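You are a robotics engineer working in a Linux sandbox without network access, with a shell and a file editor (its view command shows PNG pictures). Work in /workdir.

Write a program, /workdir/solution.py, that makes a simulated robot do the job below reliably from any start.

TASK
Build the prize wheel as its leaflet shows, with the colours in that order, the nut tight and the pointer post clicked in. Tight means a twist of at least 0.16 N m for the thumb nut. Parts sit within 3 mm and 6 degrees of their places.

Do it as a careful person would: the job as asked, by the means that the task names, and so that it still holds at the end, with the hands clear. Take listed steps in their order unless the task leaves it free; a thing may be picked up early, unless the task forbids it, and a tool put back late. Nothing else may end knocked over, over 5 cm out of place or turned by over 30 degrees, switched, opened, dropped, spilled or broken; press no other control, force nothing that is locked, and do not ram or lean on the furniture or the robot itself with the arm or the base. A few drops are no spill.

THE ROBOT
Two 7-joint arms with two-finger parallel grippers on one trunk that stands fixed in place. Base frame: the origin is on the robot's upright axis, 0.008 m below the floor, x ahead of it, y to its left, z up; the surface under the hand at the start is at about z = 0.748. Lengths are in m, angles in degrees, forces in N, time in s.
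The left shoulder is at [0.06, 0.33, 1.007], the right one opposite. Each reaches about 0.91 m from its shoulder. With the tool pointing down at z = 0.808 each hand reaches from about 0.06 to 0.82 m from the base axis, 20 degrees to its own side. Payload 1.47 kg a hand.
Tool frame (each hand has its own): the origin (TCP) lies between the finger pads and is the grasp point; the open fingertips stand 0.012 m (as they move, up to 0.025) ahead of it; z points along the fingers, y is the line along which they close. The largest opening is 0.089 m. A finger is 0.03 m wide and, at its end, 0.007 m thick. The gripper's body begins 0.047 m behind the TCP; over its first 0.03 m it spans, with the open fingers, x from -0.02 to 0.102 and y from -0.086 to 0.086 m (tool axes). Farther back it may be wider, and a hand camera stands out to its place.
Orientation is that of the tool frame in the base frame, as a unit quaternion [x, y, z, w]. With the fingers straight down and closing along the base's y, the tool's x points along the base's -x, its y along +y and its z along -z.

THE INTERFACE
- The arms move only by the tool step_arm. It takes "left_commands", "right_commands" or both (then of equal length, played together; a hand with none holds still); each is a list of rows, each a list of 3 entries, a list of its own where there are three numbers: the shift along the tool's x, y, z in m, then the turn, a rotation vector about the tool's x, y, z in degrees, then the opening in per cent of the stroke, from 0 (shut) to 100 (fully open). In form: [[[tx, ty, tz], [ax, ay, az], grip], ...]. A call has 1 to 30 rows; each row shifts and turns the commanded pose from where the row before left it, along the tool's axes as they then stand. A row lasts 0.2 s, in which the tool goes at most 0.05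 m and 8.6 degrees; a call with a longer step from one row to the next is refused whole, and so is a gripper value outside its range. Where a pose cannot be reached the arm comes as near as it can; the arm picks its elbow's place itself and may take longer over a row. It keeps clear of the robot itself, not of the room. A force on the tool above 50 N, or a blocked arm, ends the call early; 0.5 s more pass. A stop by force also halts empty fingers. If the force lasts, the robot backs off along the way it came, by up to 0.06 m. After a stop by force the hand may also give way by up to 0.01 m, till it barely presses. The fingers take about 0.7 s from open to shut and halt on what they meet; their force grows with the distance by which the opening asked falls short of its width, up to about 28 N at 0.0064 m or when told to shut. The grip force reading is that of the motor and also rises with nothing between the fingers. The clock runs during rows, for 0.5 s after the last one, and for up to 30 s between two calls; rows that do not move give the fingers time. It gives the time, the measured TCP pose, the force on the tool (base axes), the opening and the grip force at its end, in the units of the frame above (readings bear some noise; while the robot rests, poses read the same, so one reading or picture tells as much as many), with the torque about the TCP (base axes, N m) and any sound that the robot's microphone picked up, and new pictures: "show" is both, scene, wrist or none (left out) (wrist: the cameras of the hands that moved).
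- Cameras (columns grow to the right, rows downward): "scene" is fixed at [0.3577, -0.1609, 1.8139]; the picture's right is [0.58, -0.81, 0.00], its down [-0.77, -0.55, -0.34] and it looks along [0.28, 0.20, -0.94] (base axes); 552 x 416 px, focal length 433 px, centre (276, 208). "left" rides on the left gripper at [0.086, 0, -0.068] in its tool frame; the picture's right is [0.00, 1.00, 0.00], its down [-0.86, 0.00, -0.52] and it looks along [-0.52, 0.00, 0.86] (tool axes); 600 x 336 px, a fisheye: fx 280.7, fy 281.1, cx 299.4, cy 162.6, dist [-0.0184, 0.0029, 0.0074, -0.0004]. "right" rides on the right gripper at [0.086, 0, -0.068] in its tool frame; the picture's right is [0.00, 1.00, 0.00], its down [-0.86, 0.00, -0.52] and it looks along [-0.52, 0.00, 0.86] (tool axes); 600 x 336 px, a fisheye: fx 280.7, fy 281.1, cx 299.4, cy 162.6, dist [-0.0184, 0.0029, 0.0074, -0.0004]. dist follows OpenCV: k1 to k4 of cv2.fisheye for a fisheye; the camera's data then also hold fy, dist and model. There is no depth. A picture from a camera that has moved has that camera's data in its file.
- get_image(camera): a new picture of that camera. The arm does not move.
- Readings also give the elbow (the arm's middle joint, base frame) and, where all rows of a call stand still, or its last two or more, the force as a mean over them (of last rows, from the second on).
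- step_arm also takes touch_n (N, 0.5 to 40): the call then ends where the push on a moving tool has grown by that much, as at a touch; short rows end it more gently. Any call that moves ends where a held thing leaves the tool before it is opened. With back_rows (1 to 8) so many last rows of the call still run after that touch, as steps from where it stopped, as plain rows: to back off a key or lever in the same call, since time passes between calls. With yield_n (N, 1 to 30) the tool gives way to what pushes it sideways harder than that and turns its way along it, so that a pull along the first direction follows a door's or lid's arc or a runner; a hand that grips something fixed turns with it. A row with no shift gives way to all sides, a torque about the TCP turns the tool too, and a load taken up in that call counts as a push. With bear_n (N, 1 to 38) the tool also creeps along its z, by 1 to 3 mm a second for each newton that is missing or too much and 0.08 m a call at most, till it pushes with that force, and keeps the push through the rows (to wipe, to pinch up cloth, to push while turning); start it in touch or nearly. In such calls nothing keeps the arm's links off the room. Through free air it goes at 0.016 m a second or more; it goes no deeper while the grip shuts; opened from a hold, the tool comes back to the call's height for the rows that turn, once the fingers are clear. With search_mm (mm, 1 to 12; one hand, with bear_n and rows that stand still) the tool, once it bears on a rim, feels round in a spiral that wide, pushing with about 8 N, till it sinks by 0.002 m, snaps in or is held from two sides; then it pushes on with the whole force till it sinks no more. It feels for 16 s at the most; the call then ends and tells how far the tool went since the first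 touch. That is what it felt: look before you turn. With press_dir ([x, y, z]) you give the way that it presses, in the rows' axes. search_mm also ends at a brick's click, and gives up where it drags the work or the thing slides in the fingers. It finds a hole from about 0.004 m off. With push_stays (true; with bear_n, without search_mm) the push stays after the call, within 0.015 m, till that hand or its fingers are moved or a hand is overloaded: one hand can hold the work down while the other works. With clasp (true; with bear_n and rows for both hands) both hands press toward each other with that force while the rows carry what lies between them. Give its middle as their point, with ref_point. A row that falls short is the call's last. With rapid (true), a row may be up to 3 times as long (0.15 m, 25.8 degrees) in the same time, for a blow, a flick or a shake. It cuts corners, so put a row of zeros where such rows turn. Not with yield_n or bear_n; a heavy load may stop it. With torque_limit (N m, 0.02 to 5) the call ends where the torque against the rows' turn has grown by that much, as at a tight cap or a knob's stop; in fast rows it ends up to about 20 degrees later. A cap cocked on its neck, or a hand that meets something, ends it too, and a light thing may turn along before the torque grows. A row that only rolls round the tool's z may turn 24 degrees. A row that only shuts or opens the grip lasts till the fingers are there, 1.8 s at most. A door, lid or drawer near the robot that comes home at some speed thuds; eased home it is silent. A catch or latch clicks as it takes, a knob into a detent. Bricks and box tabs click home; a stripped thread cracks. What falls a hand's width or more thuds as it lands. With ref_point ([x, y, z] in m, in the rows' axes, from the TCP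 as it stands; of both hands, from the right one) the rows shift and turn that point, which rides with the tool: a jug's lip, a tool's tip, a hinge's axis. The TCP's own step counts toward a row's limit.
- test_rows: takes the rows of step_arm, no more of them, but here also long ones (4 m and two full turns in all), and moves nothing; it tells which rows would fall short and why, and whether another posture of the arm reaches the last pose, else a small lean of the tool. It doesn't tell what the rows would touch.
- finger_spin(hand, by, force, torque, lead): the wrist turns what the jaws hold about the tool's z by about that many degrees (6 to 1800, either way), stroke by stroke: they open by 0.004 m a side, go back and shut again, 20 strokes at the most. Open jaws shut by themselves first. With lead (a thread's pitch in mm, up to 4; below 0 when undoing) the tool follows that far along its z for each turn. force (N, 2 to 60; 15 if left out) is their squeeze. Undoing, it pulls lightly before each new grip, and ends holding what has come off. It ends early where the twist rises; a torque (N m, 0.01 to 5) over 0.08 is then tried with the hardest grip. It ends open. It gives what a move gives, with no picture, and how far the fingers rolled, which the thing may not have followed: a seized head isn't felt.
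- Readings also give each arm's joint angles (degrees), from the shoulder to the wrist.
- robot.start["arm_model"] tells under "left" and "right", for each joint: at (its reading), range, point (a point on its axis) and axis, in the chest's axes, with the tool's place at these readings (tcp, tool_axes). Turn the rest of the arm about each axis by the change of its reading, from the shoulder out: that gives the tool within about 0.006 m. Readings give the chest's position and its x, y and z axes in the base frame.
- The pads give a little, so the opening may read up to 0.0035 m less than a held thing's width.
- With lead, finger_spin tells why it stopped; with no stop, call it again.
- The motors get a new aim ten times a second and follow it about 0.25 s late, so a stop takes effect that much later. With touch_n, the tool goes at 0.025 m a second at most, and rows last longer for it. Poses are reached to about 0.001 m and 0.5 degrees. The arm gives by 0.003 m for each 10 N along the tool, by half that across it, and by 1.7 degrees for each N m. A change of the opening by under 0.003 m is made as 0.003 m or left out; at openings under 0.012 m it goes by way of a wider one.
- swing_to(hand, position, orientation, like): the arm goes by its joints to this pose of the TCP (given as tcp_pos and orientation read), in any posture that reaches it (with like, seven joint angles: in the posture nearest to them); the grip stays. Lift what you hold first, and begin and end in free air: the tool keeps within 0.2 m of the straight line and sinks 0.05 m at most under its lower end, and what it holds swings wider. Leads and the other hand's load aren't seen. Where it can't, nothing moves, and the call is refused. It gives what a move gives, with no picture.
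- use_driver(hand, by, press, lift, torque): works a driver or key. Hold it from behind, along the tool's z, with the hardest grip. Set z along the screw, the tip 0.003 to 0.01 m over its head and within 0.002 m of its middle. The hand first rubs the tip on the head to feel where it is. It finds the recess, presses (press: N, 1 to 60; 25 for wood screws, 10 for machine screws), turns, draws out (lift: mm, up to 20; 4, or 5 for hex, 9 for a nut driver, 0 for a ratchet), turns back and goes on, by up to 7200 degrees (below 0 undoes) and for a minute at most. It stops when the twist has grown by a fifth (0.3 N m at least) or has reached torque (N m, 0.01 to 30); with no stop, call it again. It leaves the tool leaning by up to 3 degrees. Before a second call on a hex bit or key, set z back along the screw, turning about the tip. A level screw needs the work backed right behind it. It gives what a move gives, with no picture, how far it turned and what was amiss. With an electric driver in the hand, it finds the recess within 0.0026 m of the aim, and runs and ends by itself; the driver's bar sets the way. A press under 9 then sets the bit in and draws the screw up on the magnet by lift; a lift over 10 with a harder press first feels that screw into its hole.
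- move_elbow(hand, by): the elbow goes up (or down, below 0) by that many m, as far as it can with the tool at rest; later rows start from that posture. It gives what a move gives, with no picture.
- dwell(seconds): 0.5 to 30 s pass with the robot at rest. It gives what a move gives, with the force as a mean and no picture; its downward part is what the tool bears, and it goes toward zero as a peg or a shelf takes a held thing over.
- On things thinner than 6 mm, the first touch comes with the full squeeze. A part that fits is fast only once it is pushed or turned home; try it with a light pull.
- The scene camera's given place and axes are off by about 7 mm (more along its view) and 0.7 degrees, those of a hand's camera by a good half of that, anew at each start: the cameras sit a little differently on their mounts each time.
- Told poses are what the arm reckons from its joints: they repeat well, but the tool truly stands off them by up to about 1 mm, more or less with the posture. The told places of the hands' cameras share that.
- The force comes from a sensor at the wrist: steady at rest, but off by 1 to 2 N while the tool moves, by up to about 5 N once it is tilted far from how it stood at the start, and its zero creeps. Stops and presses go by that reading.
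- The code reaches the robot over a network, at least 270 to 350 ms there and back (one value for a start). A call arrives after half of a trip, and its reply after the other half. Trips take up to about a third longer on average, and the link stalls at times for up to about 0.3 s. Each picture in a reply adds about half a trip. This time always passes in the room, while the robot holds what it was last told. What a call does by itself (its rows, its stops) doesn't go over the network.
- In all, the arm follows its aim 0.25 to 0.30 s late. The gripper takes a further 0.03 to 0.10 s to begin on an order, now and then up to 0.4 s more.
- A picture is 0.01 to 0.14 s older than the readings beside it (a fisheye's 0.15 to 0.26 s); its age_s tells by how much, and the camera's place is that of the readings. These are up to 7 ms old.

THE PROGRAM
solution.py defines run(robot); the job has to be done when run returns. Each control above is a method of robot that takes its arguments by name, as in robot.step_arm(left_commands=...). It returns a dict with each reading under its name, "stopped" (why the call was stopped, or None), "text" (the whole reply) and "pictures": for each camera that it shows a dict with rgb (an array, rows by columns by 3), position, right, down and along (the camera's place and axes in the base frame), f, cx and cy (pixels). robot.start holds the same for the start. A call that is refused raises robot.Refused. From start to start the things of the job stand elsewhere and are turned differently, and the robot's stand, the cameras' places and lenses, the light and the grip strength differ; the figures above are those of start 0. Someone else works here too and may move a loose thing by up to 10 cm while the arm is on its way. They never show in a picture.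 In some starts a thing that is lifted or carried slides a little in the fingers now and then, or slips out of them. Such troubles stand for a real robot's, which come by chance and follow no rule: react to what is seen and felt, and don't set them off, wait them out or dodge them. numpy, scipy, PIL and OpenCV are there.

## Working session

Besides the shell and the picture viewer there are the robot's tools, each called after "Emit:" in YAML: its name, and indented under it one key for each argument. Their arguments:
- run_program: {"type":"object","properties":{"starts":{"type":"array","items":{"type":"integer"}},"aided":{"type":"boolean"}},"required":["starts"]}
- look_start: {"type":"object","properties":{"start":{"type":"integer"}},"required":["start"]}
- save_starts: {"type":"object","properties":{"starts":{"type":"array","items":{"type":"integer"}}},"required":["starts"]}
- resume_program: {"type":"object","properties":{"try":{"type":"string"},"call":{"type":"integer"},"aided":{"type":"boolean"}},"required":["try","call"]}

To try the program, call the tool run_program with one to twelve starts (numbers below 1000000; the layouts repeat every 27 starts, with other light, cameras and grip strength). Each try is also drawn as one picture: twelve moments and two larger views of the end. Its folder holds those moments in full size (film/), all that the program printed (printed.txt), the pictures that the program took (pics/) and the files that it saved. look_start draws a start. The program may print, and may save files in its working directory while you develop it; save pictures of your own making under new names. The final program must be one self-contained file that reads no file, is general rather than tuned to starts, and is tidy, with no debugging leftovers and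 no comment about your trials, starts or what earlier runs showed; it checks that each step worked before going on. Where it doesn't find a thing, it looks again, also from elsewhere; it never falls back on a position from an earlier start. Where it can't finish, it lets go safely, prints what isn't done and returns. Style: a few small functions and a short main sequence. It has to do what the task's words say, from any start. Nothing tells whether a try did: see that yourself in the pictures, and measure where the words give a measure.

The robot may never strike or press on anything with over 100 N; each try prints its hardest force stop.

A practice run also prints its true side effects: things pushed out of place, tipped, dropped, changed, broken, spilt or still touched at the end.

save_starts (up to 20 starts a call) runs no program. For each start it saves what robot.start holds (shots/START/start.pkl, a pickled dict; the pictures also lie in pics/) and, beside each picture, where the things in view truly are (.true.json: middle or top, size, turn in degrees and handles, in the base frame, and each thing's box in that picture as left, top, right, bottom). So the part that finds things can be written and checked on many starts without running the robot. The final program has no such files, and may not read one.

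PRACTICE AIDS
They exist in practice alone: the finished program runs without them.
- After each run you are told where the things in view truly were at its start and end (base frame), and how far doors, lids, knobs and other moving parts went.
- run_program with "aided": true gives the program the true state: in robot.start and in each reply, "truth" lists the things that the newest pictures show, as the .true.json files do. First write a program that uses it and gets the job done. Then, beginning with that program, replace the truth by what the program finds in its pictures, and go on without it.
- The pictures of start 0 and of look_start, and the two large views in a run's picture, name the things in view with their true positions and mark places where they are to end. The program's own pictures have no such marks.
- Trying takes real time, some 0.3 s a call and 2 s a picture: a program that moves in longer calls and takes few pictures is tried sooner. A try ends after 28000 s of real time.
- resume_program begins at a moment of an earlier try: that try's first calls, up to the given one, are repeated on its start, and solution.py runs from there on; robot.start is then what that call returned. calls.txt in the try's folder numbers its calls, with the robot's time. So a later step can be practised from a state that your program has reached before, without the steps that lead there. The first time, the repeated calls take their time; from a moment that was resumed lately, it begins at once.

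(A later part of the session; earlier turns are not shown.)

```bash
cd /workdir && sed -n 900,1351p solution.py
```

```text
    for aside in (240, 210, 270, 240):
        try:
            survey(bench, aside)
            return read_leaflet(bench)
        except Trouble as trouble:
            print('Mishap:', trouble)
    raise Trouble('the work place could not be made out')


# ---------------------------------------------------------------- taking hold

Grasp = namedtuple('Grasp', 'cost arm tool width goal')
TILTS = (0, 10, 20, 30, 40, 50, -10)


def tool_on(turn, tilt, width, floor):
    """The tool in a part's own frame, with the part's axis on the pads and the lowest finger corner at floor."""
    aside = np.clip(tilt / 2.5, -8, 8)
    height = floor + (15 - abs(aside)) * abs(np.sin(np.radians(tilt))) + 6 * np.cos(np.radians(tilt))
    return tool_pose(0, 0, height, turn, tilt) @ frame((aside, 0, 6 - fingertip(width)))


def stand_off(pose, height=60):
    """Where the hand waits and looks, before and after it is at that pose."""
    return raised(pose, height) @ frame((0, 0, -25))


def strain(arm, pose):
    """What speaks against a pose: a stretched arm, a wrist rolled far, a tool that leans far out of the arm's plane."""
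    joints, _, spare = arm.posture(pose)
    roll, spare = abs(joints[6]), min(spare, arm.posture(stand_off(pose))[2] + 2)
    sideways = abs(arm.sideways(pose))
    if spare < 4 or roll > 160:
        return np.inf
    return max(25 - spare, 0) / 2 + roll / 100 + max(roll - 125, 0) / 5 + 60 * max(sideways - 0.35, 0) + max(-joints[5], 0) / 6


def gape(bench, thing):
    """How much wider than a thing the fingers open to take it."""
    return 7 if thing.tipped() else 22 if bench.astray(thing) else 14


def crowding(bench, arm, pose, opening, thing):
    points = arm.body(pose, opening)
    clearance = min(bench.clearance(points, thing), apply(pose, HAND_BODY)[:, 2].min() - bench.top - 10)
    snags = sum(apart(pose, snag) < 30 and norm(between(pose, snag)[1]) < 20 for snag in bench.snags)
    return max(12 - clearance, 0) + 10 * max(3 - clearance, 0) + 15 * snags ** 2


def best_grasp(bench, thing, base, offsets, tilts):
    """The easiest way to take a thing so that the same hand can put it at one of these offsets from the base."""
    options = []
    for arm in bench.arms:
        for turn, width, floor, drawback in thing.shape.grips:
            for tilt in tilts:
                tool = tool_on(turn, tilt, width, floor)
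                cost = strain(arm, thing.pose @ tool) + abs(tilt) * (0.4 if tilt > 0 else 0.8)
                cost += drawback + apart(arm.pose, thing.pose) / 200
                if cost < np.inf:
                    options += [Grasp(cost + strain(arm, base @ offset @ tool) + abs(wrap(yaw_of(base @ offset) - yaw_of(thing.pose))) / 60,
                                      arm, tool, width, offset) for offset in offsets]
    best = Grasp(np.inf, None, None, None, None)
    for option in sorted(options, key=lambda option: option.cost):
        cost = option.cost
        for pose in (thing.pose, base @ option.goal):
            if cost < best.cost:
                cost += crowding(bench, option.arm, pose @ option.tool, option.width + gape(bench, thing), thing)
        if cost < best.cost:
            best = option._replace(cost=cost)
    return best


def alike(thing, offset):
    """The offsets at which the thing looks the same as at this one."""
    return [offset @ flat(yaw=yaw) for yaw in range(0, 360, thing.shape.period or 30)]


def relay_grasp(bench, thing, spot):
    """The easiest way to move a thing to a spot. A tipped one gets a quarter turn back, or else is laid ready for that."""
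    yaws = range(0, 360, 45)
    if thing.tipped():
        grasp = best_grasp(bench, thing, spot, [thing.shape.resting(flat(yaw=yaw) @ frame(turn=(0, 90, 0))) for yaw in yaws], (-30, 60))
        if grasp.cost < 70:
            return grasp
        yaws = (-30, 0, 30)
    return best_grasp(bench, thing, spot, [flat(yaw=yaw) for yaw in yaws], TILTS)


def locate(bench, thing, grasp):
    """Looks at a thing from close by, or else seeks it. Tells whether it lay about where it was thought to."""
    expected = thing.pose
    go(bench, grasp.arm, stand_off(expected @ grasp.tool, 110 if thing is bench.disc else 60))
    grasp.arm.grip = grasp.width + 50
    view = look(bench, grasp.arm)
    on_table = not (thing is bench.post or thing.tipped() or bench.astray(thing))
    found = (on_table and find(bench, thing, plan_round(bench, [view], thing, 110))
             or fit([view], [thing], (4, 4, 0, 0, 0, 0), bench.others()) > (0.45 if on_table else 0.2))
    if not found:
        seek(bench, thing)
    seen_turn = yaw_of(thing.pose) - yaw_of(expected)
    least_turn = wrap(seen_turn, thing.shape.period or 1)
    thing.pose = thing.pose @ flat(yaw=least_turn - seen_turn)
    return found and apart(thing.pose, expected) < 10 and abs(least_turn) < 8


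def drag_clear(bench, thing):
    """Draws a thing that lies hemmed in on the table toward free room, with the shut fingertips bearing on its top."""
    body, edges = apply(thing.pose, thing.shape.corners[0]), apply(thing.pose, thing.shape.points)
    column = np.vstack([edges, level(edges[:, :2], bench.top + 30)])
    shift = max(level(ring(30, 16), 0), key=lambda shift: sum(np.log(bench.room(column + shift * share, thing).clip(0.2)).sum()
                                                              for share in (0.3, 0.6, 1)))
    spot, places = Thing('spot', SPOT, thing.colour), level((body + body.mean(0))[:, :2] / 2, body[:, 2].max() + 12)
    spot.pose = frame(max(places, key=lambda place: bench.room(place + lattice([0], [0], range(0, 30, 6))).sum()))
    grasp = best_grasp(bench, spot, spot.pose, [frame(shift)], TILTS)
    if grasp.cost < 150 and body[:, 2].min() < bench.top + 8 and thing.shape is not POST:
        arm, above = grasp.arm, spot.pose @ grasp.tool
        go(bench, arm, raised(above, 50))
        arm.jaws(0)
        if arm.touches(raised(above, bench.top + 3 - spot.pose[2, 3])) and arm.pose[2, 3] < above[2, 3] - 8:
            arm.line(frame(shift) @ arm.aim, 3, bear_n=4, press_dir=(-arm.aim[2, :3]).tolist())
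        arm.line(raised(arm.aim, 50))


def take_hold(bench, thing, grasp):
    arm, pose = grasp.arm, thing.pose @ grasp.tool
    leeway = 11 if bench.astray(thing) or thing.tipped() else 3
    arm.grip = grasp.width + gape(bench, thing)
    if arm.touches(raised(pose, thing.shape.height + 5 + leeway), 5, 6) or arm.touches(pose, 4, 5):
        if arm.pose[2, 3] > pose[2, 3] + leeway:
            bench.snags.append(pose)
            arm.line(raised(arm.aim, 50))
            drag_clear(bench, thing)
            raise Trouble(f'the hand met something above the {thing.name}')
        arm.line(raised(arm.aim, 2))
    arm.jaws(0)
    if abs(arm.opening - grasp.width) > 6.5:
        raise Trouble(f'the fingers missed the {thing.name}')
    if thing.shape in (POST, POINTER):
        thing.pose = thing.pose @ flat(yaw=wrap(bearing_of(arm.pose[:, 1]) - yaw_of(thing.pose), 90))
    arm.take(thing)


def lift(bench, arm, height=SPINDLE_TOP + 15):
    """Lifts the load straight up to a height above the table, and lets go if it is stuck."""
    if arm.touches(raised(arm.aim, max(bench.top + height - arm.load.pose[2, 3], 1)), 4, 7):
        arm.release()
        raise Trouble('a part is stuck')


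def lift_off(bench, arm):
    """Lifts the load off the table, drawing it away from under the wheel's rim first."""
    points = apply(raised(arm.load.pose, 5), arm.load.shape.points)
    shifts = lattice(range(-40, 41, 4), range(-40, 41, 4), [0])
    free = norm((points + shifts[:, None] - bench.foot.pose[:3, 3])[..., :2], axis=2).min(1) > DISC.radius + 10
    if bench.disc in bench.built and not free[len(shifts) // 2]:
        shift = max(shifts[free], key=lambda shift: bench.room(points + shift, arm.load, limit=5).min() - norm(shift) / 5)
        arm.line(raised(arm.aim, 5))
        arm.line(frame(shift) @ arm.aim, 4)
    lift(bench, arm, 18)


def lift_post(bench, arm):
    """Lifts in two stages, so that a post that slides down to its tenon is noticed while it is still in its holder."""
    lift(bench, arm, 40)
    lift(bench, arm, 52)


def set_down(bench, arm, goal):
    thing, height = arm.load, 85 if arm.load.tipped() else 30
    travel(bench, arm, raised(goal @ inv(arm.hold), height))
    arm.touches(raised(goal @ inv(arm.hold), -15), 3)
    arm.release()
    thing.pose = goal
    arm.line(raised(arm.aim, height + 25))


def fetch(bench, thing, base, offset):
    """Picks a thing up in a grasp that suits its seat; where there is none, it first sets it right at a handier spot."""
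    for _ in range(8):
        grasp, spot = best_grasp(bench, thing, base.pose, alike(thing, offset), [0] if thing is bench.nut else TILTS), None
        lies_badly = bench.astray(thing) or thing.tipped()
        if lies_badly or grasp.cost > 35 and thing is not bench.post:
            place = flat(*bench.free_spot(thing.shape.radius + 25, thing))
            relay = relay_grasp(bench, thing, place)
            if lies_badly or relay.cost + 12 < grasp.cost or apart(place, thing.pose) > 100:
                grasp, spot = relay, place
        if grasp.cost > 300:
            raise Trouble(f'the {thing.name} is out of reach')
        if locate(bench, thing, grasp):
            take_hold(bench, thing, grasp)
            (lift if lies_badly else lift_post if thing is bench.post else lift_off)(bench, grasp.arm)
            if spot is None:
                return grasp
            set_down(bench, grasp.arm, spot @ grasp.goal)
            if thing.tipped():
                thing.shape, thing.pose = thing.upright, thing.pose @ thing.shape.stand
                seek(bench, thing)
    raise Trouble(f'the {thing.name} could not be taken')


def let_go(bench):
    """Puts down what a hand still holds and lifts the hands clear."""
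    for arm in bench.arms:
        if arm.load:
            lift(bench, arm)
            set_down(bench, arm, flat(*bench.free_spot(arm.load.shape.radius + 25, arm.load), yaw_of(arm.load.pose)))
        elif arm.pose[2, 3] < bench.top + 130:
            arm.release()
            arm.line(raised(arm.aim, 60))
        if arm.opening < FULL_OPENING - 3:
            arm.jaws(FULL_OPENING)


# ---------------------------------------------------------------- keeping track of the work

def track(bench, view, base, shift=3, turn=8):
    """Corrects the place of the wheel or of its stand, whichever the base belongs to, and gives the match."""
    if base is bench.foot:
        return fit([view], bench.stand(), (shift, shift, 0, 0, 0, turn / 2), bench.others())
    match = fit([view], bench.wheel(), (shift, shift, 0, 0, 0, turn), bench.others())
    move(bench.stand(), flat(*(bench.disc.pose - bench.foot.pose)[:2, 3]))
    return match


def track_base(bench, view, thing, base):
    """Tells whether the base is about where it was. The disc and the pointer hide too much of theirs to tell."""
    return thing in (bench.disc, bench.pointer) or track(bench, view, base) > 0.3


def review(bench):
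    """Finds what is built so far anew, in case it was shifted or the wheel was turned. Gives the view."""
    view, foot = look_down(bench, bench.foot.pose), bench.foot.pose
    if bench.disc not in bench.built:
        stayed = fit([view], [bench.foot], (3, 3, 0, 0, 0, 3), bench.others()) > 0.45
        if not stayed and not find(bench, bench.foot, whole_plan(bench, [view])):
            seek(bench, bench.foot)
        move(bench.built[1:], bench.foot.pose @ inv(foot))
        return view
    starts = [(bench.disc.pose @ flat(yaw=turn), abs(turn) / 2000) for turn in range(-135, 181, 45)]
    fit_from(starts, [view], bench.wheel(), (15, 15, 0, 0, 0, 22), bench.others())
    if track(bench, view, bench.disc) < 0.3:
        raise Trouble('the wheel is not where it was')
    track(bench, view, bench.foot, 0, 20)
    return view


def check_hold(view, grasp):
    """Measures how the part really sits in the fingers; a tall one may have tipped, and the disc may have slid far down."""
    thing = grasp.arm.load
    tall, turns = thing.shape in (DISC, POST), thing.shape in (DISC, WEDGE)
    starts = [(raised(thing.pose, -slid), slid / 500) for slid in ((0, 8, 18) if thing.shape is DISC else [0])]
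    pads = thing.pose @ flat(yaw=bearing_of(grasp.tool[:, 1]) + 90)
    fit_from(starts, [view], [thing], (4, 2, {DISC: 4, POST: 1}.get(thing.shape, 0), 0, 4 * tall, 8 * turns), pivot=pads)
    grasp.arm.take(thing)


def in_seat(bench, view, thing, base, offset, needed):
    thing.pose = base.pose @ offset
    match = fit([view], [thing], (4, 4, 0, 0, 0, {45: 22, 360: 8}.get(thing.shape.period, 0)), bench.others())
    shift, turn = between(base.pose @ offset, thing.pose)
    return match > needed and norm(shift) < (2.2 if thing.shape is WEDGE else 4) and (thing.shape.period < 360 or norm(turn) < 5)


def check_seat(bench, arm, thing, base, offset):
    """Lets go, draws the hand back and makes sure that the thing is seen in its seat, from there or from above."""
    if arm.load:
        arm.release()
    arm.line(raised(arm.aim, 30), 8)
    arm.grip = FULL_OPENING
    arm.line(stand_off(arm.aim, 30), 20)
    view = look(bench, arm)
    track_base(bench, view, thing, base)
    if not in_seat(bench, view, thing, base, offset, 0.2) and not in_seat(bench, review(bench), thing, base, offset, 0.35):
        raise Trouble(f'the {thing.name} is not in its seat')
    bench.built.append(thing)
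    if thing is not bench.disc:
        thing.pose = base.pose @ offset
    track_base(bench, view, thing, base)


# ---------------------------------------------------------------- putting together

def tap_post(bench, arm, rim):
    """Taps the post on the socket's rim to feel how far it has slid in the fingers; the camera looks along it and can't tell."""
    go(bench, arm, raised(rim @ inv(arm.hold), 29))
    if arm.touches(raised(rim @ inv(arm.hold), -15)):
        bench.post.pose = raised(bench.post.pose, (rim - bench.post.pose)[2, 3])
        arm.take(bench.post)
    arm.line(raised(rim @ inv(arm.hold), 22))


def bring(bench, grasp, base, entry):
    """Carries the part over its seat, lines it up by eye and gives the tool's pose for the seat."""
    arm = grasp.arm
    if arm.load is bench.post:
        tap_post(bench, arm, base.pose @ grasp.goal @ flat(y=6, z=entry))
    view = look(bench, arm, raised(base.pose @ grasp.goal @ inv(arm.hold), entry + 22))
    check_hold(view, grasp)
    if not track_base(bench, view, arm.load, base):
        raise Trouble(f'the {base.name} is not where it was')
    seated = base.pose @ grasp.goal @ inv(arm.hold)
    arm.touches(raised(seated, entry + 9), 6, 5)
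    return seated


def slide_on(bench, arm, seated, slack=6):
    """Lowers the part till it bears within slack of its seat, feeling for the hole wherever it catches above that."""
    for width in (3, 4, 5):
        touched = arm.touches(raised(arm.aim, seated[2, 3] - arm.aim[2, 3] - 4))
        if arm.pose[2, 3] > seated[2, 3] + slack:
            arm.press(4, search_mm=width)
        elif arm.pose[2, 3] > seated[2, 3] + 2:
            arm.press(4)
        if touched and arm.pose[2, 3] < seated[2, 3] + slack:
            return
    raise Trouble(f'the {arm.load.name} does not go on')


def lay_in(bench, arm, seated):
    arm.touches(raised(seated, -1), 1.5, 2)


def screw_on(bench, arm, seated):
    """Starts the nut on its thread in one long turn, then spins it down till it is tight. If it binds early, it comes off again."""
    axis = flat(*arm.load.pose[:3, 3])
    travel(bench, arm, about(axis, (0, 0, 6, 0, 0, arm.azimuth(axis[:3, 3]) + 140 - yaw_of(seated))) @ arm.aim)
    slide_on(bench, arm, raised(seated, THREAD_LENGTH), 2.5)
    for _ in range(2):
        axis = flat(*arm.load.pose[:3, 3])
        arm.follow([about(axis, (0, 0, 0, 0, 0, -turn)) @ arm.aim for turn in range(10, 141, 10)], bear_n=4, torque_limit=TIGHT)
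    arm.touches(raised(arm.aim, 8), 0.5)
    if arm.load.pose[2, 3] > axis[2, 3] + 2.5:
        raise Trouble('the nut did not take the thread')
    arm.release()
    whole = 360 * THREAD_LENGTH / PITCH
    rolled, stopped = arm.spin(2 * whole, torque=TIGHT)
    if 'rose to the torque' not in stopped or rolled < 0.55 * whole:
        arm.spin(-whole)
        arm.jaws(0)
        arm.load = bench.nut
        raise Trouble('the nut does not run down tight')


def click_in(bench, arm, seated):
    """Presses the post home. Where the fingers slide along it instead, they press on the shoulders beside its tenon."""
    slide_on(bench, arm, seated, 12)
    tenon = flat(*arm.load.pose[:3, 3]) @ tool_on(*stance(arm, arm.pose)[3:5], 10, 56)
    if arm.clicks(20) or arm.clicks(32):
        return
    arm.release()
    arm.line(raised(tenon, 8))
    arm.jaws(13)
    clicked = arm.touches(raised(tenon, -15)) and (arm.clicks(38) or arm.clicks(38))
    arm.jaws(30)
    if not clicked:
        raise Trouble('the post did not click')


def assemble(bench, thing, base, offset, entry, put=slide_on):
    """Brings a thing to an offset from the base; it first meets its counterpart at entry above that seat.

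    After a mishap it tries once more with the same hold, or else starts afresh from wherever the thing lies.
    """
    grasp = None
    for attempt in range(7):
        try:
            if grasp and grasp.arm.load and (attempt % 2 or thing is bench.post):
                lift(bench, grasp.arm)
            else:
                if attempt:
                    grasp = None
                    let_go(bench)
                    review(bench)
                    seek(bench, thing)
                grasp = fetch(bench, thing, base, offset)
            put(bench, grasp.arm, bring(bench, grasp, base, entry))
            return check_seat(bench, grasp.arm, thing, base, offset)
        except Trouble as trouble:
            print('Mishap:', trouble)
    raise Trouble(f'the {thing.name} could not be put in place')


def lead_by_peg(bench, wedge, path):
    """Takes a wedge of the wheel by its peg and leads it along a path of offsets from its seat."""
    seat, grasp = wedge.pose, best_grasp(bench, wedge, wedge.pose, path[-1:], TILTS)
    if grasp.cost > 100:
        raise Trouble(f'the peg of a {wedge.name} is out of reach')
    go(bench, grasp.arm, stand_off(seat @ path[0] @ grasp.tool))
    take_hold(bench, wedge, grasp._replace(tool=path[0] @ grasp.tool))
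    grasp.arm.load = None
    grasp.arm.follow([seat @ offset @ grasp.tool for offset in path[1:]], touch_n=6)


def turn_wheel(bench, turn):
    arc = [about(flat(-PEG_RADIUS - 1), (0, 0, 0, 0, 0, angle)) for angle in np.linspace(0, turn, 16)]
    lead_by_peg(bench, min(bench.wedges, key=lambda wedge: wedge.pose[0, 3]), arc)
    move(bench.wheel(), about(bench.disc.pose, (0, 0, 0, 0, 0, turn)))


def shift_from_seat(bench, view, wedge):
    """How far a wedge is seen off its seat. One that was pushed outward rides on the disc's rim, tip down."""
    seat = wedge.pose
    fit_from([(seat, 0), (seat @ flat(9) @ ON_THE_RIM, 0.05)], [view], [wedge], (6, 4, 0, 0, 0, 6), bench.others())
    shift, wedge.pose = between(seat, wedge.pose)[0], seat
    return shift * (1, 1, 0)


def true_up(bench):
    """Sees to it that each wedge lies in its field and that the first faces the socket. If so, it gives their colours."""
    for _ in range(6):
        try:
            let_go(bench)
            view = review(bench)
            turn = wrap(yaw_of(bench.foot.pose) - yaw_of(bench.disc.pose))
            wedge, shift = max(((wedge, shift_from_seat(bench, view, wedge)) for wedge in bench.wedges), key=lambda pair: pair[1][0])
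            if shift[0] > 2.5:
                lead_by_peg(bench, wedge, [frame(shift * share) @ ON_THE_RIM for share in np.linspace(1, -0.1, 9)])
            elif abs(turn) > 3:
                turn_wheel(bench, np.clip(turn, -45, 45))
            else:
                return colours_round(view, raised(bench.disc.pose, 11), (35, 42, 49, 70))
        except Trouble as trouble:
            print('Mishap:', trouble)
    let_go(bench)
    return None


def build(bench):
    colours = get_ready(bench)
    assemble(bench, bench.bearing, bench.foot, flat(z=16), SPINDLE_TOP - 16)
    assemble(bench, bench.disc, bench.foot, flat(z=26), SPINDLE_TOP - 26)
    for field, colour in enumerate(colours):
        wedge = min((wedge for wedge in bench.wedges if wedge.colour == colour and wedge not in bench.built),
                    key=lambda wedge: apart(wedge.pose, bench.foot.pose))
        assemble(bench, wedge, bench.disc, flat(yaw=45 * field) @ flat(PEG_RADIUS + 1, z=5), 6, lay_in)
    assemble(bench, bench.cover, bench.disc, flat(z=13), SPINDLE_TOP - 39)
    assemble(bench, bench.nut, bench.disc, flat(z=31.5), SPINDLE_TOP - 57.5, screw_on)
    true_up(bench)
    assemble(bench, bench.post, bench.foot, flat(SOCKET_RADIUS, z=8), 15, click_in)
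    assemble(bench, bench.pointer, bench.foot, flat(SOCKET_RADIUS, z=64, yaw=180), 13)
    if true_up(bench) != colours:
        raise Trouble('the wedges do not lie as in the leaflet')


def run(robot):
    bench = Bench(robot)
    for step in (build, let_go, let_go, park_both):
        try:
            step(bench)
        except Trouble as trouble:
            loose = [thing.name for thing in bench.things if thing not in (*bench.built, bench.leaflet, bench.holder)]
            print(f'Not done: {trouble}. Still loose: {", ".join(loose) or "nothing"}.')
```

Emit:
run_program:
  starts: [597465,170751,914967,660308,963956,601739,704913,368798,787216,114569,153170,353626]

```text
start 597465: the program ran to its end; ended at 1032 s after 421 calls; force stops 0; side effects: none; picture: runs/059_start597465/film.png
truly, at the start (base frame, m): spindle foot middle [0.659, -0.02, 0.769], turned -91.0 degrees; thrust bearing middle [0.759, 0.092, 0.739], turned 78.0 degrees; ribbed disc middle [0.461, -0.261, 0.748], turned 141.0 degrees; red prize wedge middle [0.675, 0.249, 0.747], turned 45.0 degrees; yellow prize wedge middle [0.564, 0.291, 0.747], turned -91.0 degrees; blue prize wedge middle [0.468, 0.074, 0.747], turned -96.0 degrees; green prize wedge middle [0.638, 0.42, 0.747], turned 24.0 degrees; red prize wedge middle [0.662, 0.121, 0.747], turned -87.0 degrees; yellow prize wedge middle [0.393, 0.253, 0.747], turned 78.0 degrees; blue prize wedge middle [0.416, 0.394, 0.747], turned 111.0 degrees; green prize wedge middle [0.541, 0.19, 0.747], turned 102.0 degrees; hub cover middle [0.777, 0.162, 0.743], turned 94.0 degrees; red pointer middle [0.777, -0.329, 0.742], turned 108.0 degrees; thumb nut middle [0.775, 0.283, 0.742], turned 161.0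 degrees; pointer post middle [0.762, -0.131, 0.773], turned -91.0 degrees; blue plug middle [0.385, 0.57, 0.74], turned 179.0 degrees
truly, at the end (base frame, m): spindle foot middle [0.588, -0.075, 0.769], turned -91.0 degrees; ribbed disc middle [0.557, -0.074, 0.774], turned 135.0 degrees; red prize wedge middle [0.497, -0.074, 0.778], turned 90.0 degrees; yellow prize wedge middle [0.601, -0.032, 0.778], turned -45.0 degrees; blue prize wedge middle [0.558, -0.013, 0.778], turned 0.0 degrees; green prize wedge middle [0.6, -0.117, 0.778], turned -135.0 degrees; red prize wedge middle [0.619, -0.075, 0.778], turned -90.0 degrees; yellow prize wedge middle [0.514, -0.118, 0.778], turned 135.0 degrees; blue prize wedge middle [0.557, -0.136, 0.778], turned -180.0 degrees; green prize wedge middle [0.515, -0.032, 0.778], turned 45.0 degrees; hub cover middle [0.558, -0.075, 0.782], turned 94.0 degrees; red pointer middle [0.664, -0.076, 0.806], turned -90.0 degrees; thumb nut middle [0.557, -0.075, 0.8], turned -62.0 degrees; pointer post middle [0.684, -0.076, 0.777], turned -91.0 degrees; blue plug middle [0.385, 0.57, 0.74], turned 179.0 degrees; red plug middle [0.473, 0.573, 0.741], turned 179.0 degrees
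Mishap: the foot is not where it was
Mishap: the foot is not where it was

start 170751: the program ran to its end; ended at 999 s after 420 calls; force stops 0; side effects: none; picture: runs/059_start170751/film.png
truly, at the start (base frame, m): spindle foot middle [0.67, 0.035, 0.771], turned -91.0 degrees; thrust bearing middle [0.766, 0.226, 0.741], turned -169.0 degrees; ribbed disc middle [0.54, -0.216, 0.749], turned -169.0 degrees; red prize wedge middle [0.684, 0.282, 0.748], turned 92.0 degrees; yellow prize wedge middle [0.44, 0.324, 0.748], turned 164.0 degrees; blue prize wedge middle [0.382, 0.107, 0.748], turned -98.0 degrees; green prize wedge middle [0.882, 0.267, 0.748], turned 129.0 degrees; red prize wedge middle [0.638, 0.174, 0.748], turned -93.0 degrees; yellow prize wedge middle [0.525, 0.487, 0.748], turned 57.0 degrees; blue prize wedge middle [0.736, 0.394, 0.748], turned 103.0 degrees; green prize wedge middle [0.525, 0.209, 0.748], turned 76.0 degrees; hub cover middle [0.494, 0.1, 0.745], turned 178.0 degrees; red pointer middle [0.703, -0.228, 0.744], turned -159.0 degrees; thumb nut middle [0.556, 0.332, 0.744], turned -33.0 degrees; pointer post middle [0.773, -0.076, 0.774], turned -91.0 degrees; lane divider middle [0.639, -0.376, 0.768], turned -91.0 degrees
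truly, at the end (base frame, m): spindle foot middle [0.67, 0.035, 0.771], turned -91.0 degrees; ribbed disc middle [0.639, 0.035, 0.775], turned 180.0 degrees; red prize wedge middle [0.578, 0.036, 0.779], turned 90.0 degrees; yellow prize wedge middle [0.682, 0.078, 0.779], turned -45.0 degrees; blue prize wedge middle [0.639, 0.097, 0.779], turned 0.0 degrees; green prize wedge middle [0.682, -0.008, 0.779], turned -135.0 degrees; red prize wedge middle [0.7, 0.035, 0.779], turned -90.0 degrees; yellow prize wedge middle [0.596, -0.007, 0.779], turned 135.0 degrees; blue prize wedge middle [0.638, -0.026, 0.779], turned -180.0 degrees; green prize wedge middle [0.596, 0.078, 0.779], turned 45.0 degrees; hub cover middle [0.639, 0.036, 0.784], turned 177.0 degrees; red pointer middle [0.745, 0.034, 0.808], turned -91.0 degrees; thumb nut middle [0.639, 0.036, 0.802], turned 86.0 degrees; pointer post middle [0.766, 0.034, 0.778], turned -91.0 degrees; blue plug middle [0.396, 0.625, 0.742], turned 179.0 degrees; red plug middle [0.484, 0.629, 0.742], turned 179.0 degrees
Mishap: the fingers missed the bearing

start 914967: the program ran to its end; ended at 1034 s after 434 calls; force stops 0; side effects: none; picture: runs/059_start914967/film.png
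truly, at the start (base frame, m): spindle foot middle [0.671, -0.016, 0.768], turned -84.0 degrees; thrust bearing middle [0.745, 0.282, 0.738], turned 9.0 degrees; ribbed disc middle [0.601, -0.261, 0.746], turned 75.0 degrees; red prize wedge middle [0.659, 0.214, 0.745], turned 96.0 degrees; yellow prize wedge middle [0.544, 0.285, 0.745], turned -86.0 degrees; blue prize wedge middle [0.453, 0.061, 0.745], turned 75.0 degrees; green prize wedge middle [0.717, 0.411, 0.745], turned -159.0 degrees; red prize wedge middle [0.666, 0.126, 0.745], turned -80.0 degrees; yellow prize wedge middle [0.597, 0.431, 0.745], turned 64.0 degrees; blue prize wedge middle [0.651, 0.294, 0.745], turned -84.0 degrees; green prize wedge middle [0.407, 0.287, 0.745], turned -26.0 degrees; hub cover middle [0.755, 0.18, 0.742], turned 115.0 degrees; red pointer middle [0.873, -0.321, 0.741], turned -19.0 degrees; thumb nut middle [0.493, 0.157, 0.741], turned 147.0 degrees; pointer post middle [0.787, -0.114, 0.771], turned -84.0 degrees; red plug middle [0.412, 0.55, 0.739], turned -174.0 degrees
truly, at the end (base frame, m): spindle foot middle [0.67, -0.016, 0.768], turned -84.0 degrees; ribbed disc middle [0.64, -0.019, 0.772], turned 97.0 degrees; red prize wedge middle [0.58, -0.027, 0.776], turned 97.0 degrees; yellow prize wedge middle [0.677, 0.029, 0.776], turned -37.0 degrees; blue prize wedge middle [0.632, 0.041, 0.776], turned 7.0 degrees; green prize wedge middle [0.689, -0.056, 0.776], turned -127.0 degrees; red prize wedge middle [0.7, -0.012, 0.776], turned -83.0 degrees; yellow prize wedge middle [0.604, -0.067, 0.776], turned 142.0 degrees; blue prize wedge middle [0.648, -0.08, 0.776], turned -172.0 degrees; green prize wedge middle [0.592, 0.018, 0.776], turned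 53.0 degrees; hub cover middle [0.64, -0.019, 0.781], turned 123.0 degrees; red pointer middle [0.746, -0.008, 0.805], turned -84.0 degrees; thumb nut middle [0.64, -0.019, 0.799], turned -76.0 degrees; pointer post middle [0.766, -0.005, 0.775], turned -84.0 degrees; blue plug middle [0.325, 0.535, 0.739], turned -174.0 degrees; red plug middle [0.412, 0.55, 0.739], turned -174.0 degrees
Mishap: the disc slipped out
Mishap: the fingers missed the disc

start 660308: the program ran to its end; ended at 1041 s after 418 calls; force stops 0; side effects: none; picture: runs/059_start660308/film.png
truly, at the start (base frame, m): spindle foot middle [0.537, -0.043, 0.767], turned -91.0 degrees; thrust bearing middle [0.695, 0.06, 0.737], turned 5.0 degrees; ribbed disc middle [0.531, -0.294, 0.746], turned 5.0 degrees; red prize wedge middle [0.66, 0.144, 0.745], turned 79.0 degrees; yellow prize wedge middle [0.421, 0.137, 0.745], turned -146.0 degrees; blue prize wedge middle [0.549, 0.129, 0.745], turned -87.0 degrees; green prize wedge middle [0.667, 0.356, 0.745], turned 155.0 degrees; red prize wedge middle [0.844, 0.311, 0.745], turned 131.0 degrees; yellow prize wedge middle [0.558, 0.394, 0.745], turned 177.0 degrees; blue prize wedge middle [0.716, 0.249, 0.745], turned -89.0 degrees; green prize wedge middle [0.402, 0.274, 0.745], turned 179.0 degrees; hub cover middle [0.763, 0.083, 0.741], turned 84.0 degrees; red pointer middle [0.72, -0.368, 0.74], turned -86.0 degrees; thumb nut middle [0.796, 0.219, 0.74], turned -15.0 degrees; pointer post middle [0.748, -0.171, 0.771], turned -91.0 degrees; red plug middle [0.468, 0.538, 0.739], turned 179.0 degrees
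truly, at the end (base frame, m): spindle foot middle [0.537, -0.043, 0.767], turned -91.0 degrees; ribbed disc middle [0.507, -0.042, 0.772], turned 0.0 degrees; red prize wedge middle [0.567, -0.043, 0.776], turned -90.0 degrees; yellow prize wedge middle [0.55, 0.0, 0.776], turned -45.0 degrees; blue prize wedge middle [0.507, 0.018, 0.776], turned 0.0 degrees; green prize wedge middle [0.549, -0.085, 0.776], turned -136.0 degrees; red prize wedge middle [0.446, -0.041, 0.776], turned 90.0 degrees; yellow prize wedge middle [0.463, -0.085, 0.776], turned 135.0 degrees; blue prize wedge middle [0.506, -0.103, 0.776], turned 179.0 degrees; green prize wedge middle [0.464, 0.001, 0.776], turned 45.0 degrees; hub cover middle [0.507, -0.042, 0.78], turned 83.0 degrees; red pointer middle [0.613, -0.044, 0.805], turned -91.0 degrees; thumb nut middle [0.507, -0.042, 0.798], turned 133.0 degrees; pointer post middle [0.634, -0.044, 0.775], turned -91.0 degrees; blue plug middle [0.38, 0.535, 0.738], turned 179.0 degrees; red plug middle [0.468, 0.538, 0.739], turned 179.0 degrees
Mishap: the fingers missed the blue wedge

start 963956: the program ran to its end; ended at 1104 s after 449 calls; force stops 0; side effects: none; picture: runs/059_start963956/film.png
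truly, at the start (base frame, m): spindle foot middle [0.662, -0.101, 0.781], turned -92.0 degrees; thrust bearing middle [0.771, 0.002, 0.751], turned 87.0 degrees; ribbed disc middle [0.515, -0.326, 0.76], turned 104.0 degrees; red prize wedge middle [0.674, 0.18, 0.759], turned -77.0 degrees; yellow prize wedge middle [0.459, -0.083, 0.759], turned -73.0 degrees; blue prize wedge middle [0.519, 0.082, 0.759], turned -105.0 degrees; green prize wedge middle [0.694, 0.342, 0.759], turned 166.0 degrees; red prize wedge middle [0.64, 0.078, 0.759], turned -97.0 degrees; yellow prize wedge middle [0.399, 0.209, 0.759], turned -145.0 degrees; blue prize wedge middle [0.891, 0.237, 0.759], turned -18.0 degrees; green prize wedge middle [0.563, 0.184, 0.759], turned -9.0 degrees; hub cover middle [0.786, 0.067, 0.755], turned 89.0 degrees; red pointer middle [0.748, -0.393, 0.754], turned 74.0 degrees; thumb nut middle [0.607, 0.296, 0.754], turned 160.0 degrees; pointer post middle [0.762, -0.215, 0.785], turned -92.0 degrees; blue plug middle [0.406, 0.497, 0.752], turned 178.0 degrees
truly, at the end (base frame, m): spindle foot middle [0.662, -0.101, 0.781], turned -92.0 degrees; ribbed disc middle [0.632, -0.099, 0.786], turned 133.0 degrees; red prize wedge middle [0.571, -0.098, 0.79], turned 88.0 degrees; yellow prize wedge middle [0.677, -0.058, 0.79], turned -47.0 degrees; blue prize wedge middle [0.634, -0.038, 0.79], turned -2.0 degrees; green prize wedge middle [0.674, -0.144, 0.79], turned -136.0 degrees; red prize wedge middle [0.693, -0.101, 0.79], turned -92.0 degrees; yellow prize wedge middle [0.588, -0.141, 0.79], turned 133.0 degrees; blue prize wedge middle [0.63, -0.16, 0.79], turned 178.0 degrees; green prize wedge middle [0.591, -0.056, 0.79], turned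 43.0 degrees; hub cover middle [0.632, -0.099, 0.794], turned 87.0 degrees; red pointer middle [0.738, -0.104, 0.819], turned -92.0 degrees; thumb nut middle [0.632, -0.099, 0.812], turned -60.0 degrees; pointer post middle [0.759, -0.105, 0.789], turned -92.0 degrees; blue plug middle [0.406, 0.497, 0.752], turned 178.0 degrees; yellow plug middle [0.453, 0.564, 0.753], turned 178.0 degrees

start 601739: the program ran to its end; ended at 1674 s after 749 calls; force stops 0; side effects: none; picture: runs/059_start601739/film.png
truly, at the start (base frame, m): spindle foot middle [0.63, -0.076, 0.782], turned -91.0 degrees; thrust bearing middle [0.732, 0.033, 0.752], turned 74.0 degrees; ribbed disc middle [0.519, -0.304, 0.76], turned -175.0 degrees; red prize wedge middle [0.649, 0.153, 0.759], turned 89.0 degrees; yellow prize wedge middle [0.381, 0.261, 0.759], turned -9.0 degrees; blue prize wedge middle [0.348, 0.118, 0.759], turned -66.0 degrees; green prize wedge middle [0.689, 0.333, 0.759], turned 3.0 degrees; red prize wedge middle [0.632, 0.065, 0.759], turned -90.0 degrees; yellow prize wedge middle [0.521, 0.281, 0.759], turned 87.0 degrees; blue prize wedge middle [0.651, 0.233, 0.759], turned -91.0 degrees; green prize wedge middle [0.504, 0.163, 0.759], turned 97.0 degrees; hub cover middle [0.734, 0.138, 0.756], turned 174.0 degrees; red pointer middle [0.698, -0.302, 0.755], turned 25.0 degrees; thumb nut middle [0.795, 0.309, 0.755], turned 79.0 degrees; pointer post middle [0.732, -0.188, 0.785], turned -91.0 degrees; red plug middle [0.448, 0.519, 0.753], turned 179.0 degrees
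truly, at the end (base frame, m): spindle foot middle [0.63, -0.076, 0.782], turned -91.0 degrees; ribbed disc middle [0.599, -0.076, 0.786], turned 179.0 degrees; red prize wedge middle [0.539, -0.075, 0.79], turned 89.0 degrees; yellow prize wedge middle [0.556, -0.119, 0.79], turned 134.0 degrees; blue prize wedge middle [0.6, -0.015, 0.79], turned -1.0 degrees; green prize wedge middle [0.642, -0.12, 0.79], turned -136.0 degrees; red prize wedge middle [0.66, -0.076, 0.79], turned -90.0 degrees; yellow prize wedge middle [0.642, -0.034, 0.79], turned -46.0 degrees; blue prize wedge middle [0.599, -0.137, 0.79], turned 180.0 degrees; green prize wedge middle [0.557, -0.033, 0.79], turned 44.0 degrees; hub cover middle [0.599, -0.076, 0.795], turned 173.0 degrees; red pointer middle [0.706, -0.077, 0.819], turned -91.0 degrees; thumb nut middle [0.599, -0.075, 0.813], turned -136.0 degrees; pointer post middle [0.726, -0.078, 0.789], turned -91.0 degrees; blue plug middle [0.36, 0.516, 0.753], turned 179.0 degrees; red plug middle [0.448, 0.519, 0.753], turned 179.0 degrees
Mishap: the bearing slipped out
Mishap: the fingers missed the bearing
Mishap: the fingers missed the bearing
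Mishap: the fingers missed the bearing
Mishap: the yellow wedge slipped out

start 704913: the program ran to its end; ended at 991 s after 393 calls; force stops 0; side effects: none; picture: runs/059_start704913/film.png
truly, at the start (base frame, m): spindle foot middle [0.644, -0.112, 0.776], turned -93.0 degrees; thrust bearing middle [0.63, 0.02, 0.746], turned 80.0 degrees; ribbed disc middle [0.592, -0.327, 0.754], turned -100.0 degrees; red prize wedge middle [0.667, 0.105, 0.753], turned 78.0 degrees; yellow prize wedge middle [0.825, 0.23, 0.753], turned -166.0 degrees; blue prize wedge middle [0.455, -0.073, 0.753], turned 81.0 degrees; green prize wedge middle [0.639, 0.293, 0.753], turned 102.0 degrees; red prize wedge middle [0.506, 0.037, 0.753], turned -105.0 degrees; yellow prize wedge middle [0.444, 0.204, 0.753], turned -82.0 degrees; blue prize wedge middle [0.675, 0.197, 0.753], turned -93.0 degrees; green prize wedge middle [0.57, 0.155, 0.753], turned -5.0 degrees; hub cover middle [0.738, 0.01, 0.75], turned 7.0 degrees; red pointer middle [0.895, -0.359, 0.749], turned -5.0 degrees; thumb nut middle [0.413, 0.074, 0.749], turned -29.0 degrees; pointer post middle [0.743, -0.228, 0.779], turned -93.0 degrees; blue plug middle [0.393, 0.488, 0.747], turned 177.0 degrees
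truly, at the end (base frame, m): spindle foot middle [0.644, -0.112, 0.776], turned -93.0 degrees; ribbed disc middle [0.613, -0.111, 0.78], turned -92.0 degrees; red prize wedge middle [0.553, -0.108, 0.784], turned 88.0 degrees; yellow prize wedge middle [0.569, -0.152, 0.784], turned 133.0 degrees; blue prize wedge middle [0.615, -0.05, 0.784], turned -2.0 degrees; green prize wedge middle [0.655, -0.156, 0.784], turned -137.0 degrees; red prize wedge middle [0.673, -0.113, 0.784], turned -92.0 degrees; yellow prize wedge middle [0.658, -0.069, 0.784], turned -47.0 degrees; blue prize wedge middle [0.611, -0.171, 0.784], turned 177.0 degrees; green prize wedge middle [0.572, -0.066, 0.784], turned 43.0 degrees; hub cover middle [0.613, -0.11, 0.789], turned 5.0 degrees; red pointer middle [0.719, -0.116, 0.813], turned -93.0 degrees; thumb nut middle [0.613, -0.111, 0.807], turned 105.0 degrees; pointer post middle [0.74, -0.117, 0.784], turned -93.0 degrees; blue plug middle [0.393, 0.488, 0.747], turned 177.0 degrees; yellow plug middle [0.441, 0.554, 0.748], turned 177.0 degrees

start 368798: the program ran to its end; ended at 968 s after 391 calls; force stops 0; side effects: none; picture: runs/059_start368798/film.png
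truly, at the start (base frame, m): spindle foot middle [0.615, -0.015, 0.771], turned -90.0 degrees; thrust bearing middle [0.728, 0.092, 0.741], turned 80.0 degrees; ribbed disc middle [0.553, -0.233, 0.749], turned -2.0 degrees; red prize wedge middle [0.63, 0.215, 0.748], turned 90.0 degrees; yellow prize wedge middle [0.397, 0.129, 0.748], turned 163.0 degrees; blue prize wedge middle [0.516, 0.449, 0.748], turned 160.0 degrees; green prize wedge middle [0.646, 0.397, 0.748], turned 89.0 degrees; red prize wedge middle [0.649, 0.128, 0.748], turned -91.0 degrees; yellow prize wedge middle [0.533, 0.337, 0.748], turned -177.0 degrees; blue prize wedge middle [0.63, 0.295, 0.748], turned -90.0 degrees; green prize wedge middle [0.521, 0.16, 0.748], turned 64.0 degrees; hub cover middle [0.729, 0.212, 0.745], turned 84.0 degrees; red pointer middle [0.718, -0.221, 0.744], turned -7.0 degrees; thumb nut middle [0.778, 0.293, 0.744], turned 70.0 degrees; pointer post middle [0.72, -0.125, 0.774], turned -90.0 degrees
truly, at the end (base frame, m): spindle foot middle [0.615, -0.015, 0.771], turned -90.0 degrees; ribbed disc middle [0.585, -0.015, 0.775], turned -1.0 degrees; red prize wedge middle [0.524, -0.014, 0.779], turned 89.0 degrees; yellow prize wedge middle [0.629, 0.027, 0.779], turned -47.0 degrees; blue prize wedge middle [0.584, -0.077, 0.779], turned 179.0 degrees; green prize wedge middle [0.627, -0.059, 0.779], turned -136.0 degrees; red prize wedge middle [0.646, -0.016, 0.779], turned -91.0 degrees; yellow prize wedge middle [0.541, -0.058, 0.779], turned 134.0 degrees; blue prize wedge middle [0.586, 0.046, 0.779], turned -1.0 degrees; green prize wedge middle [0.543, 0.028, 0.779], turned 44.0 degrees; hub cover middle [0.585, -0.015, 0.784], turned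 82.0 degrees; red pointer middle [0.691, -0.015, 0.808], turned -90.0 degrees; thumb nut middle [0.585, -0.015, 0.802], turned -147.0 degrees; pointer post middle [0.712, -0.015, 0.778], turned -90.0 degrees; blue plug middle [0.335, 0.572, 0.742], turned 180.0 degrees; red plug middle [0.423, 0.576, 0.742], turned 180.0 degrees

start 787216: the program ran to its end; ended at 969 s after 381 calls; force stops 0; side effects: none; picture: runs/059_start787216/film.png
truly, at the start (base frame, m): spindle foot middle [0.674, -0.187, 0.779], turned -95.0 degrees; thrust bearing middle [0.759, -0.055, 0.749], turned 99.0 degrees; ribbed disc middle [0.482, -0.409, 0.757], turned -96.0 degrees; red prize wedge middle [0.696, 0.033, 0.756], turned 93.0 degrees; yellow prize wedge middle [0.505, 0.079, 0.756], turned -94.0 degrees; blue prize wedge middle [0.588, -0.03, 0.756], turned -95.0 degrees; green prize wedge middle [0.718, 0.228, 0.756], turned 148.0 degrees; red prize wedge middle [0.467, -0.177, 0.756], turned -101.0 degrees; yellow prize wedge middle [0.515, 0.237, 0.756], turned 71.0 degrees; blue prize wedge middle [0.715, 0.12, 0.756], turned -95.0 degrees; green prize wedge middle [0.594, 0.05, 0.756], turned 85.0 degrees; hub cover middle [0.878, 0.132, 0.753], turned 17.0 degrees; red pointer middle [0.697, -0.366, 0.752], turned 5.0 degrees; thumb nut middle [0.675, -0.052, 0.752], turned -74.0 degrees; pointer post middle [0.769, -0.306, 0.782], turned -95.0 degrees; blue plug middle [0.442, 0.42, 0.75], turned 175.0 degrees
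truly, at the end (base frame, m): spindle foot middle [0.674, -0.188, 0.779], turned -95.0 degrees; ribbed disc middle [0.644, -0.185, 0.783], turned -94.0 degrees; red prize wedge middle [0.583, -0.181, 0.787], turned 86.0 degrees; yellow prize wedge middle [0.69, -0.144, 0.787], turned -49.0 degrees; blue prize wedge middle [0.649, -0.124, 0.787], turned -4.0 degrees; green prize wedge middle [0.684, -0.23, 0.787], turned -139.0 degrees; red prize wedge middle [0.704, -0.189, 0.787], turned -94.0 degrees; yellow prize wedge middle [0.598, -0.224, 0.787], turned 131.0 degrees; blue prize wedge middle [0.639, -0.245, 0.787], turned 176.0 degrees; green prize wedge middle [0.604, -0.139, 0.787], turned 41.0 degrees; hub cover middle [0.644, -0.185, 0.792], turned -18.0 degrees; red pointer middle [0.75, -0.195, 0.816], turned -95.0 degrees; thumb nut middle [0.644, -0.185, 0.81], turned 9.0 degrees; pointer post middle [0.77, -0.197, 0.786], turned -96.0 degrees; blue plug middle [0.442, 0.42, 0.75], turned 175.0 degrees; yellow plug middle [0.492, 0.484, 0.751], turned 175.0 degrees

start 114569: the program ran to its end; ended at 1006 s after 402 calls; force stops 0; side effects: none; picture: runs/059_start114569/film.png
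truly, at the start (base frame, m): spindle foot middle [0.634, -0.121, 0.769], turned -91.0 degrees; thrust bearing middle [0.442, -0.035, 0.739], turned 121.0 degrees; ribbed disc middle [0.455, -0.344, 0.747], turned 82.0 degrees; red prize wedge middle [0.362, 0.08, 0.746], turned -73.0 degrees; yellow prize wedge middle [0.54, 0.19, 0.746], turned -91.0 degrees; blue prize wedge middle [0.64, 0.168, 0.746], turned 96.0 degrees; green prize wedge middle [0.655, 0.268, 0.746], turned 89.0 degrees; red prize wedge middle [0.641, 0.066, 0.746], turned -78.0 degrees; yellow prize wedge middle [0.544, 0.285, 0.746], turned 82.0 degrees; blue prize wedge middle [0.835, 0.293, 0.746], turned 87.0 degrees; green prize wedge middle [0.519, 0.084, 0.746], turned 52.0 degrees; hub cover middle [0.737, 0.092, 0.743], turned 95.0 degrees; red pointer middle [0.703, -0.341, 0.742], turned -127.0 degrees; thumb nut middle [0.786, 0.207, 0.742], turned 136.0 degrees; pointer post middle [0.737, -0.233, 0.772], turned -91.0 degrees; red plug middle [0.451, 0.473, 0.74], turned 179.0 degrees
truly, at the end (base frame, m): spindle foot middle [0.634, -0.122, 0.769], turned -91.0 degrees; ribbed disc middle [0.604, -0.121, 0.773], turned 90.0 degrees; red prize wedge middle [0.543, -0.121, 0.777], turned 90.0 degrees; yellow prize wedge middle [0.647, -0.078, 0.777], turned -45.0 degrees; blue prize wedge middle [0.604, -0.06, 0.777], turned 0.0 degrees; green prize wedge middle [0.648, -0.164, 0.777], turned -135.0 degrees; red prize wedge middle [0.665, -0.121, 0.777], turned -90.0 degrees; yellow prize wedge middle [0.561, -0.163, 0.777], turned 135.0 degrees; blue prize wedge middle [0.604, -0.182, 0.777], turned 180.0 degrees; green prize wedge middle [0.561, -0.078, 0.777], turned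 45.0 degrees; hub cover middle [0.604, -0.121, 0.782], turned 94.0 degrees; red pointer middle [0.71, -0.123, 0.806], turned -91.0 degrees; thumb nut middle [0.604, -0.121, 0.8], turned -85.0 degrees; pointer post middle [0.731, -0.124, 0.776], turned -91.0 degrees; blue plug middle [0.363, 0.47, 0.74], turned 179.0 degrees; yellow plug middle [0.408, 0.537, 0.741], turned 179.0 degrees

start 153170: the program ran to its end; ended at 1041 s after 410 calls; force stops 0; side effects: none; picture: runs/059_start153170/film.png
truly, at the start (base frame, m): spindle foot middle [0.636, -0.053, 0.767], turned -87.0 degrees; thrust bearing middle [0.475, -0.039, 0.737], turned -74.0 degrees; ribbed disc middle [0.564, -0.281, 0.746], turned 79.0 degrees; red prize wedge middle [0.639, 0.177, 0.745], turned 93.0 degrees; yellow prize wedge middle [0.526, 0.24, 0.745], turned -88.0 degrees; blue prize wedge middle [0.458, 0.127, 0.745], turned -170.0 degrees; green prize wedge middle [0.661, 0.364, 0.745], turned -6.0 degrees; red prize wedge middle [0.642, 0.087, 0.745], turned -96.0 degrees; yellow prize wedge middle [0.516, 0.331, 0.745], turned 93.0 degrees; blue prize wedge middle [0.635, 0.257, 0.745], turned -87.0 degrees; green prize wedge middle [0.378, 0.322, 0.745], turned -136.0 degrees; hub cover middle [0.787, 0.268, 0.741], turned -21.0 degrees; red pointer middle [0.782, -0.352, 0.74], turned -148.0 degrees; thumb nut middle [0.741, 0.107, 0.74], turned -118.0 degrees; pointer post middle [0.746, -0.157, 0.771], turned -87.0 degrees; red plug middle [0.412, 0.527, 0.739], turned -177.0 degrees
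truly, at the end (base frame, m): spindle foot middle [0.636, -0.053, 0.767], turned -87.0 degrees; ribbed disc middle [0.606, -0.054, 0.772], turned 94.0 degrees; red prize wedge middle [0.545, -0.059, 0.776], turned 94.0 degrees; yellow prize wedge middle [0.645, -0.008, 0.776], turned -41.0 degrees; blue prize wedge middle [0.602, 0.007, 0.776], turned 4.0 degrees; green prize wedge middle [0.651, -0.093, 0.776], turned -131.0 degrees; red prize wedge middle [0.667, -0.05, 0.776], turned -86.0 degrees; yellow prize wedge middle [0.566, -0.101, 0.776], turned 139.0 degrees; blue prize wedge middle [0.61, -0.116, 0.776], turned -176.0 degrees; green prize wedge middle [0.56, -0.015, 0.776], turned 49.0 degrees; hub cover middle [0.606, -0.055, 0.78], turned -17.0 degrees; red pointer middle [0.712, -0.049, 0.804], turned -86.0 degrees; thumb nut middle [0.606, -0.055, 0.798], turned 141.0 degrees; pointer post middle [0.733, -0.048, 0.775], turned -87.0 degrees; blue plug middle [0.325, 0.518, 0.738], turned -177.0 degrees; red plug middle [0.412, 0.527, 0.739], turned -177.0 degrees
Mishap: the fingers missed the blue wedge

start 353626: the program ran to its end; ended at 918 s after 395 calls; force stops 0; side effects: pw pointer is still touched; picture: runs/059_start353626/film.png
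truly, at the start (base frame, m): spindle foot middle [0.506, -0.007, 0.771], turned 93.0 degrees; thrust bearing middle [0.761, 0.139, 0.741], turned 72.0 degrees; ribbed disc middle [0.478, -0.268, 0.75], turned 26.0 degrees; red prize wedge middle [0.656, 0.23, 0.749], turned 94.0 degrees; yellow prize wedge middle [0.513, 0.318, 0.749], turned -63.0 degrees; blue prize wedge middle [0.562, 0.14, 0.749], turned -91.0 degrees; green prize wedge middle [0.75, 0.377, 0.749], turned 80.0 degrees; red prize wedge middle [0.67, 0.137, 0.749], turned -83.0 degrees; yellow prize wedge middle [0.534, 0.434, 0.749], turned -159.0 degrees; blue prize wedge middle [0.652, 0.31, 0.749], turned -86.0 degrees; green prize wedge middle [0.543, 0.223, 0.749], turned 94.0 degrees; hub cover middle [0.643, 0.399, 0.745], turned 70.0 degrees; red pointer middle [0.92, -0.217, 0.744], turned 140.0 degrees; thumb nut middle [0.677, 0.04, 0.744], turned 122.0 degrees; pointer post middle [0.768, -0.103, 0.775], turned -86.0 degrees; red plug middle [0.426, 0.577, 0.743], turned -176.0 degrees
truly, at the end (base frame, m): spindle foot middle [0.506, -0.006, 0.771], turned 93.0 degrees; ribbed disc middle [0.537, -0.005, 0.776], turned 48.0 degrees; red prize wedge middle [0.597, -0.002, 0.78], turned -87.0 degrees; yellow prize wedge middle [0.496, -0.049, 0.78], turned 138.0 degrees; blue prize wedge middle [0.54, -0.065, 0.78], turned -177.0 degrees; green prize wedge middle [0.492, 0.036, 0.78], turned 48.0 degrees; red prize wedge middle [0.476, -0.008, 0.78], turned 93.0 degrees; yellow prize wedge middle [0.578, 0.041, 0.78], turned -42.0 degrees; blue prize wedge middle [0.533, 0.056, 0.78], turned 3.0 degrees; green prize wedge middle [0.581, -0.045, 0.78], turned -132.0 degrees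; hub cover middle [0.537, -0.005, 0.784], turned 74.0 degrees; red pointer middle [0.361, -0.477, 1.039], turned 151.0 degrees; thumb nut middle [0.537, -0.005, 0.802], turned -107.0 degrees; pointer post middle [0.41, -0.012, 0.779], turned -87.0 degrees; blue plug middle [0.338, 0.567, 0.742], turned -176.0 degrees; red plug middle [0.426, 0.577, 0.743], turned -176.0 degrees
Mishap: the right arm refused: it found no way there; nothing moved
Mishap: the right arm refused: it found no way there; nothing moved
Mishap: the right arm refused: it found no way there; nothing moved
Mishap: the right arm refused: it found no way there; nothing moved
Mishap: the right arm refused: it found no way there; nothing moved
Mishap: the right arm refused: it found no way there; nothing moved
Mishap: the right arm refused: it found no way there; nothing moved
Not done: the pointer could not be put in place. Still loose: pointer.
Not done: the right arm refused: it found no way there; nothing moved. Still loose: pointer.
Not done: the right arm refused: it found no way there; nothing moved. Still loose: pointer.
```

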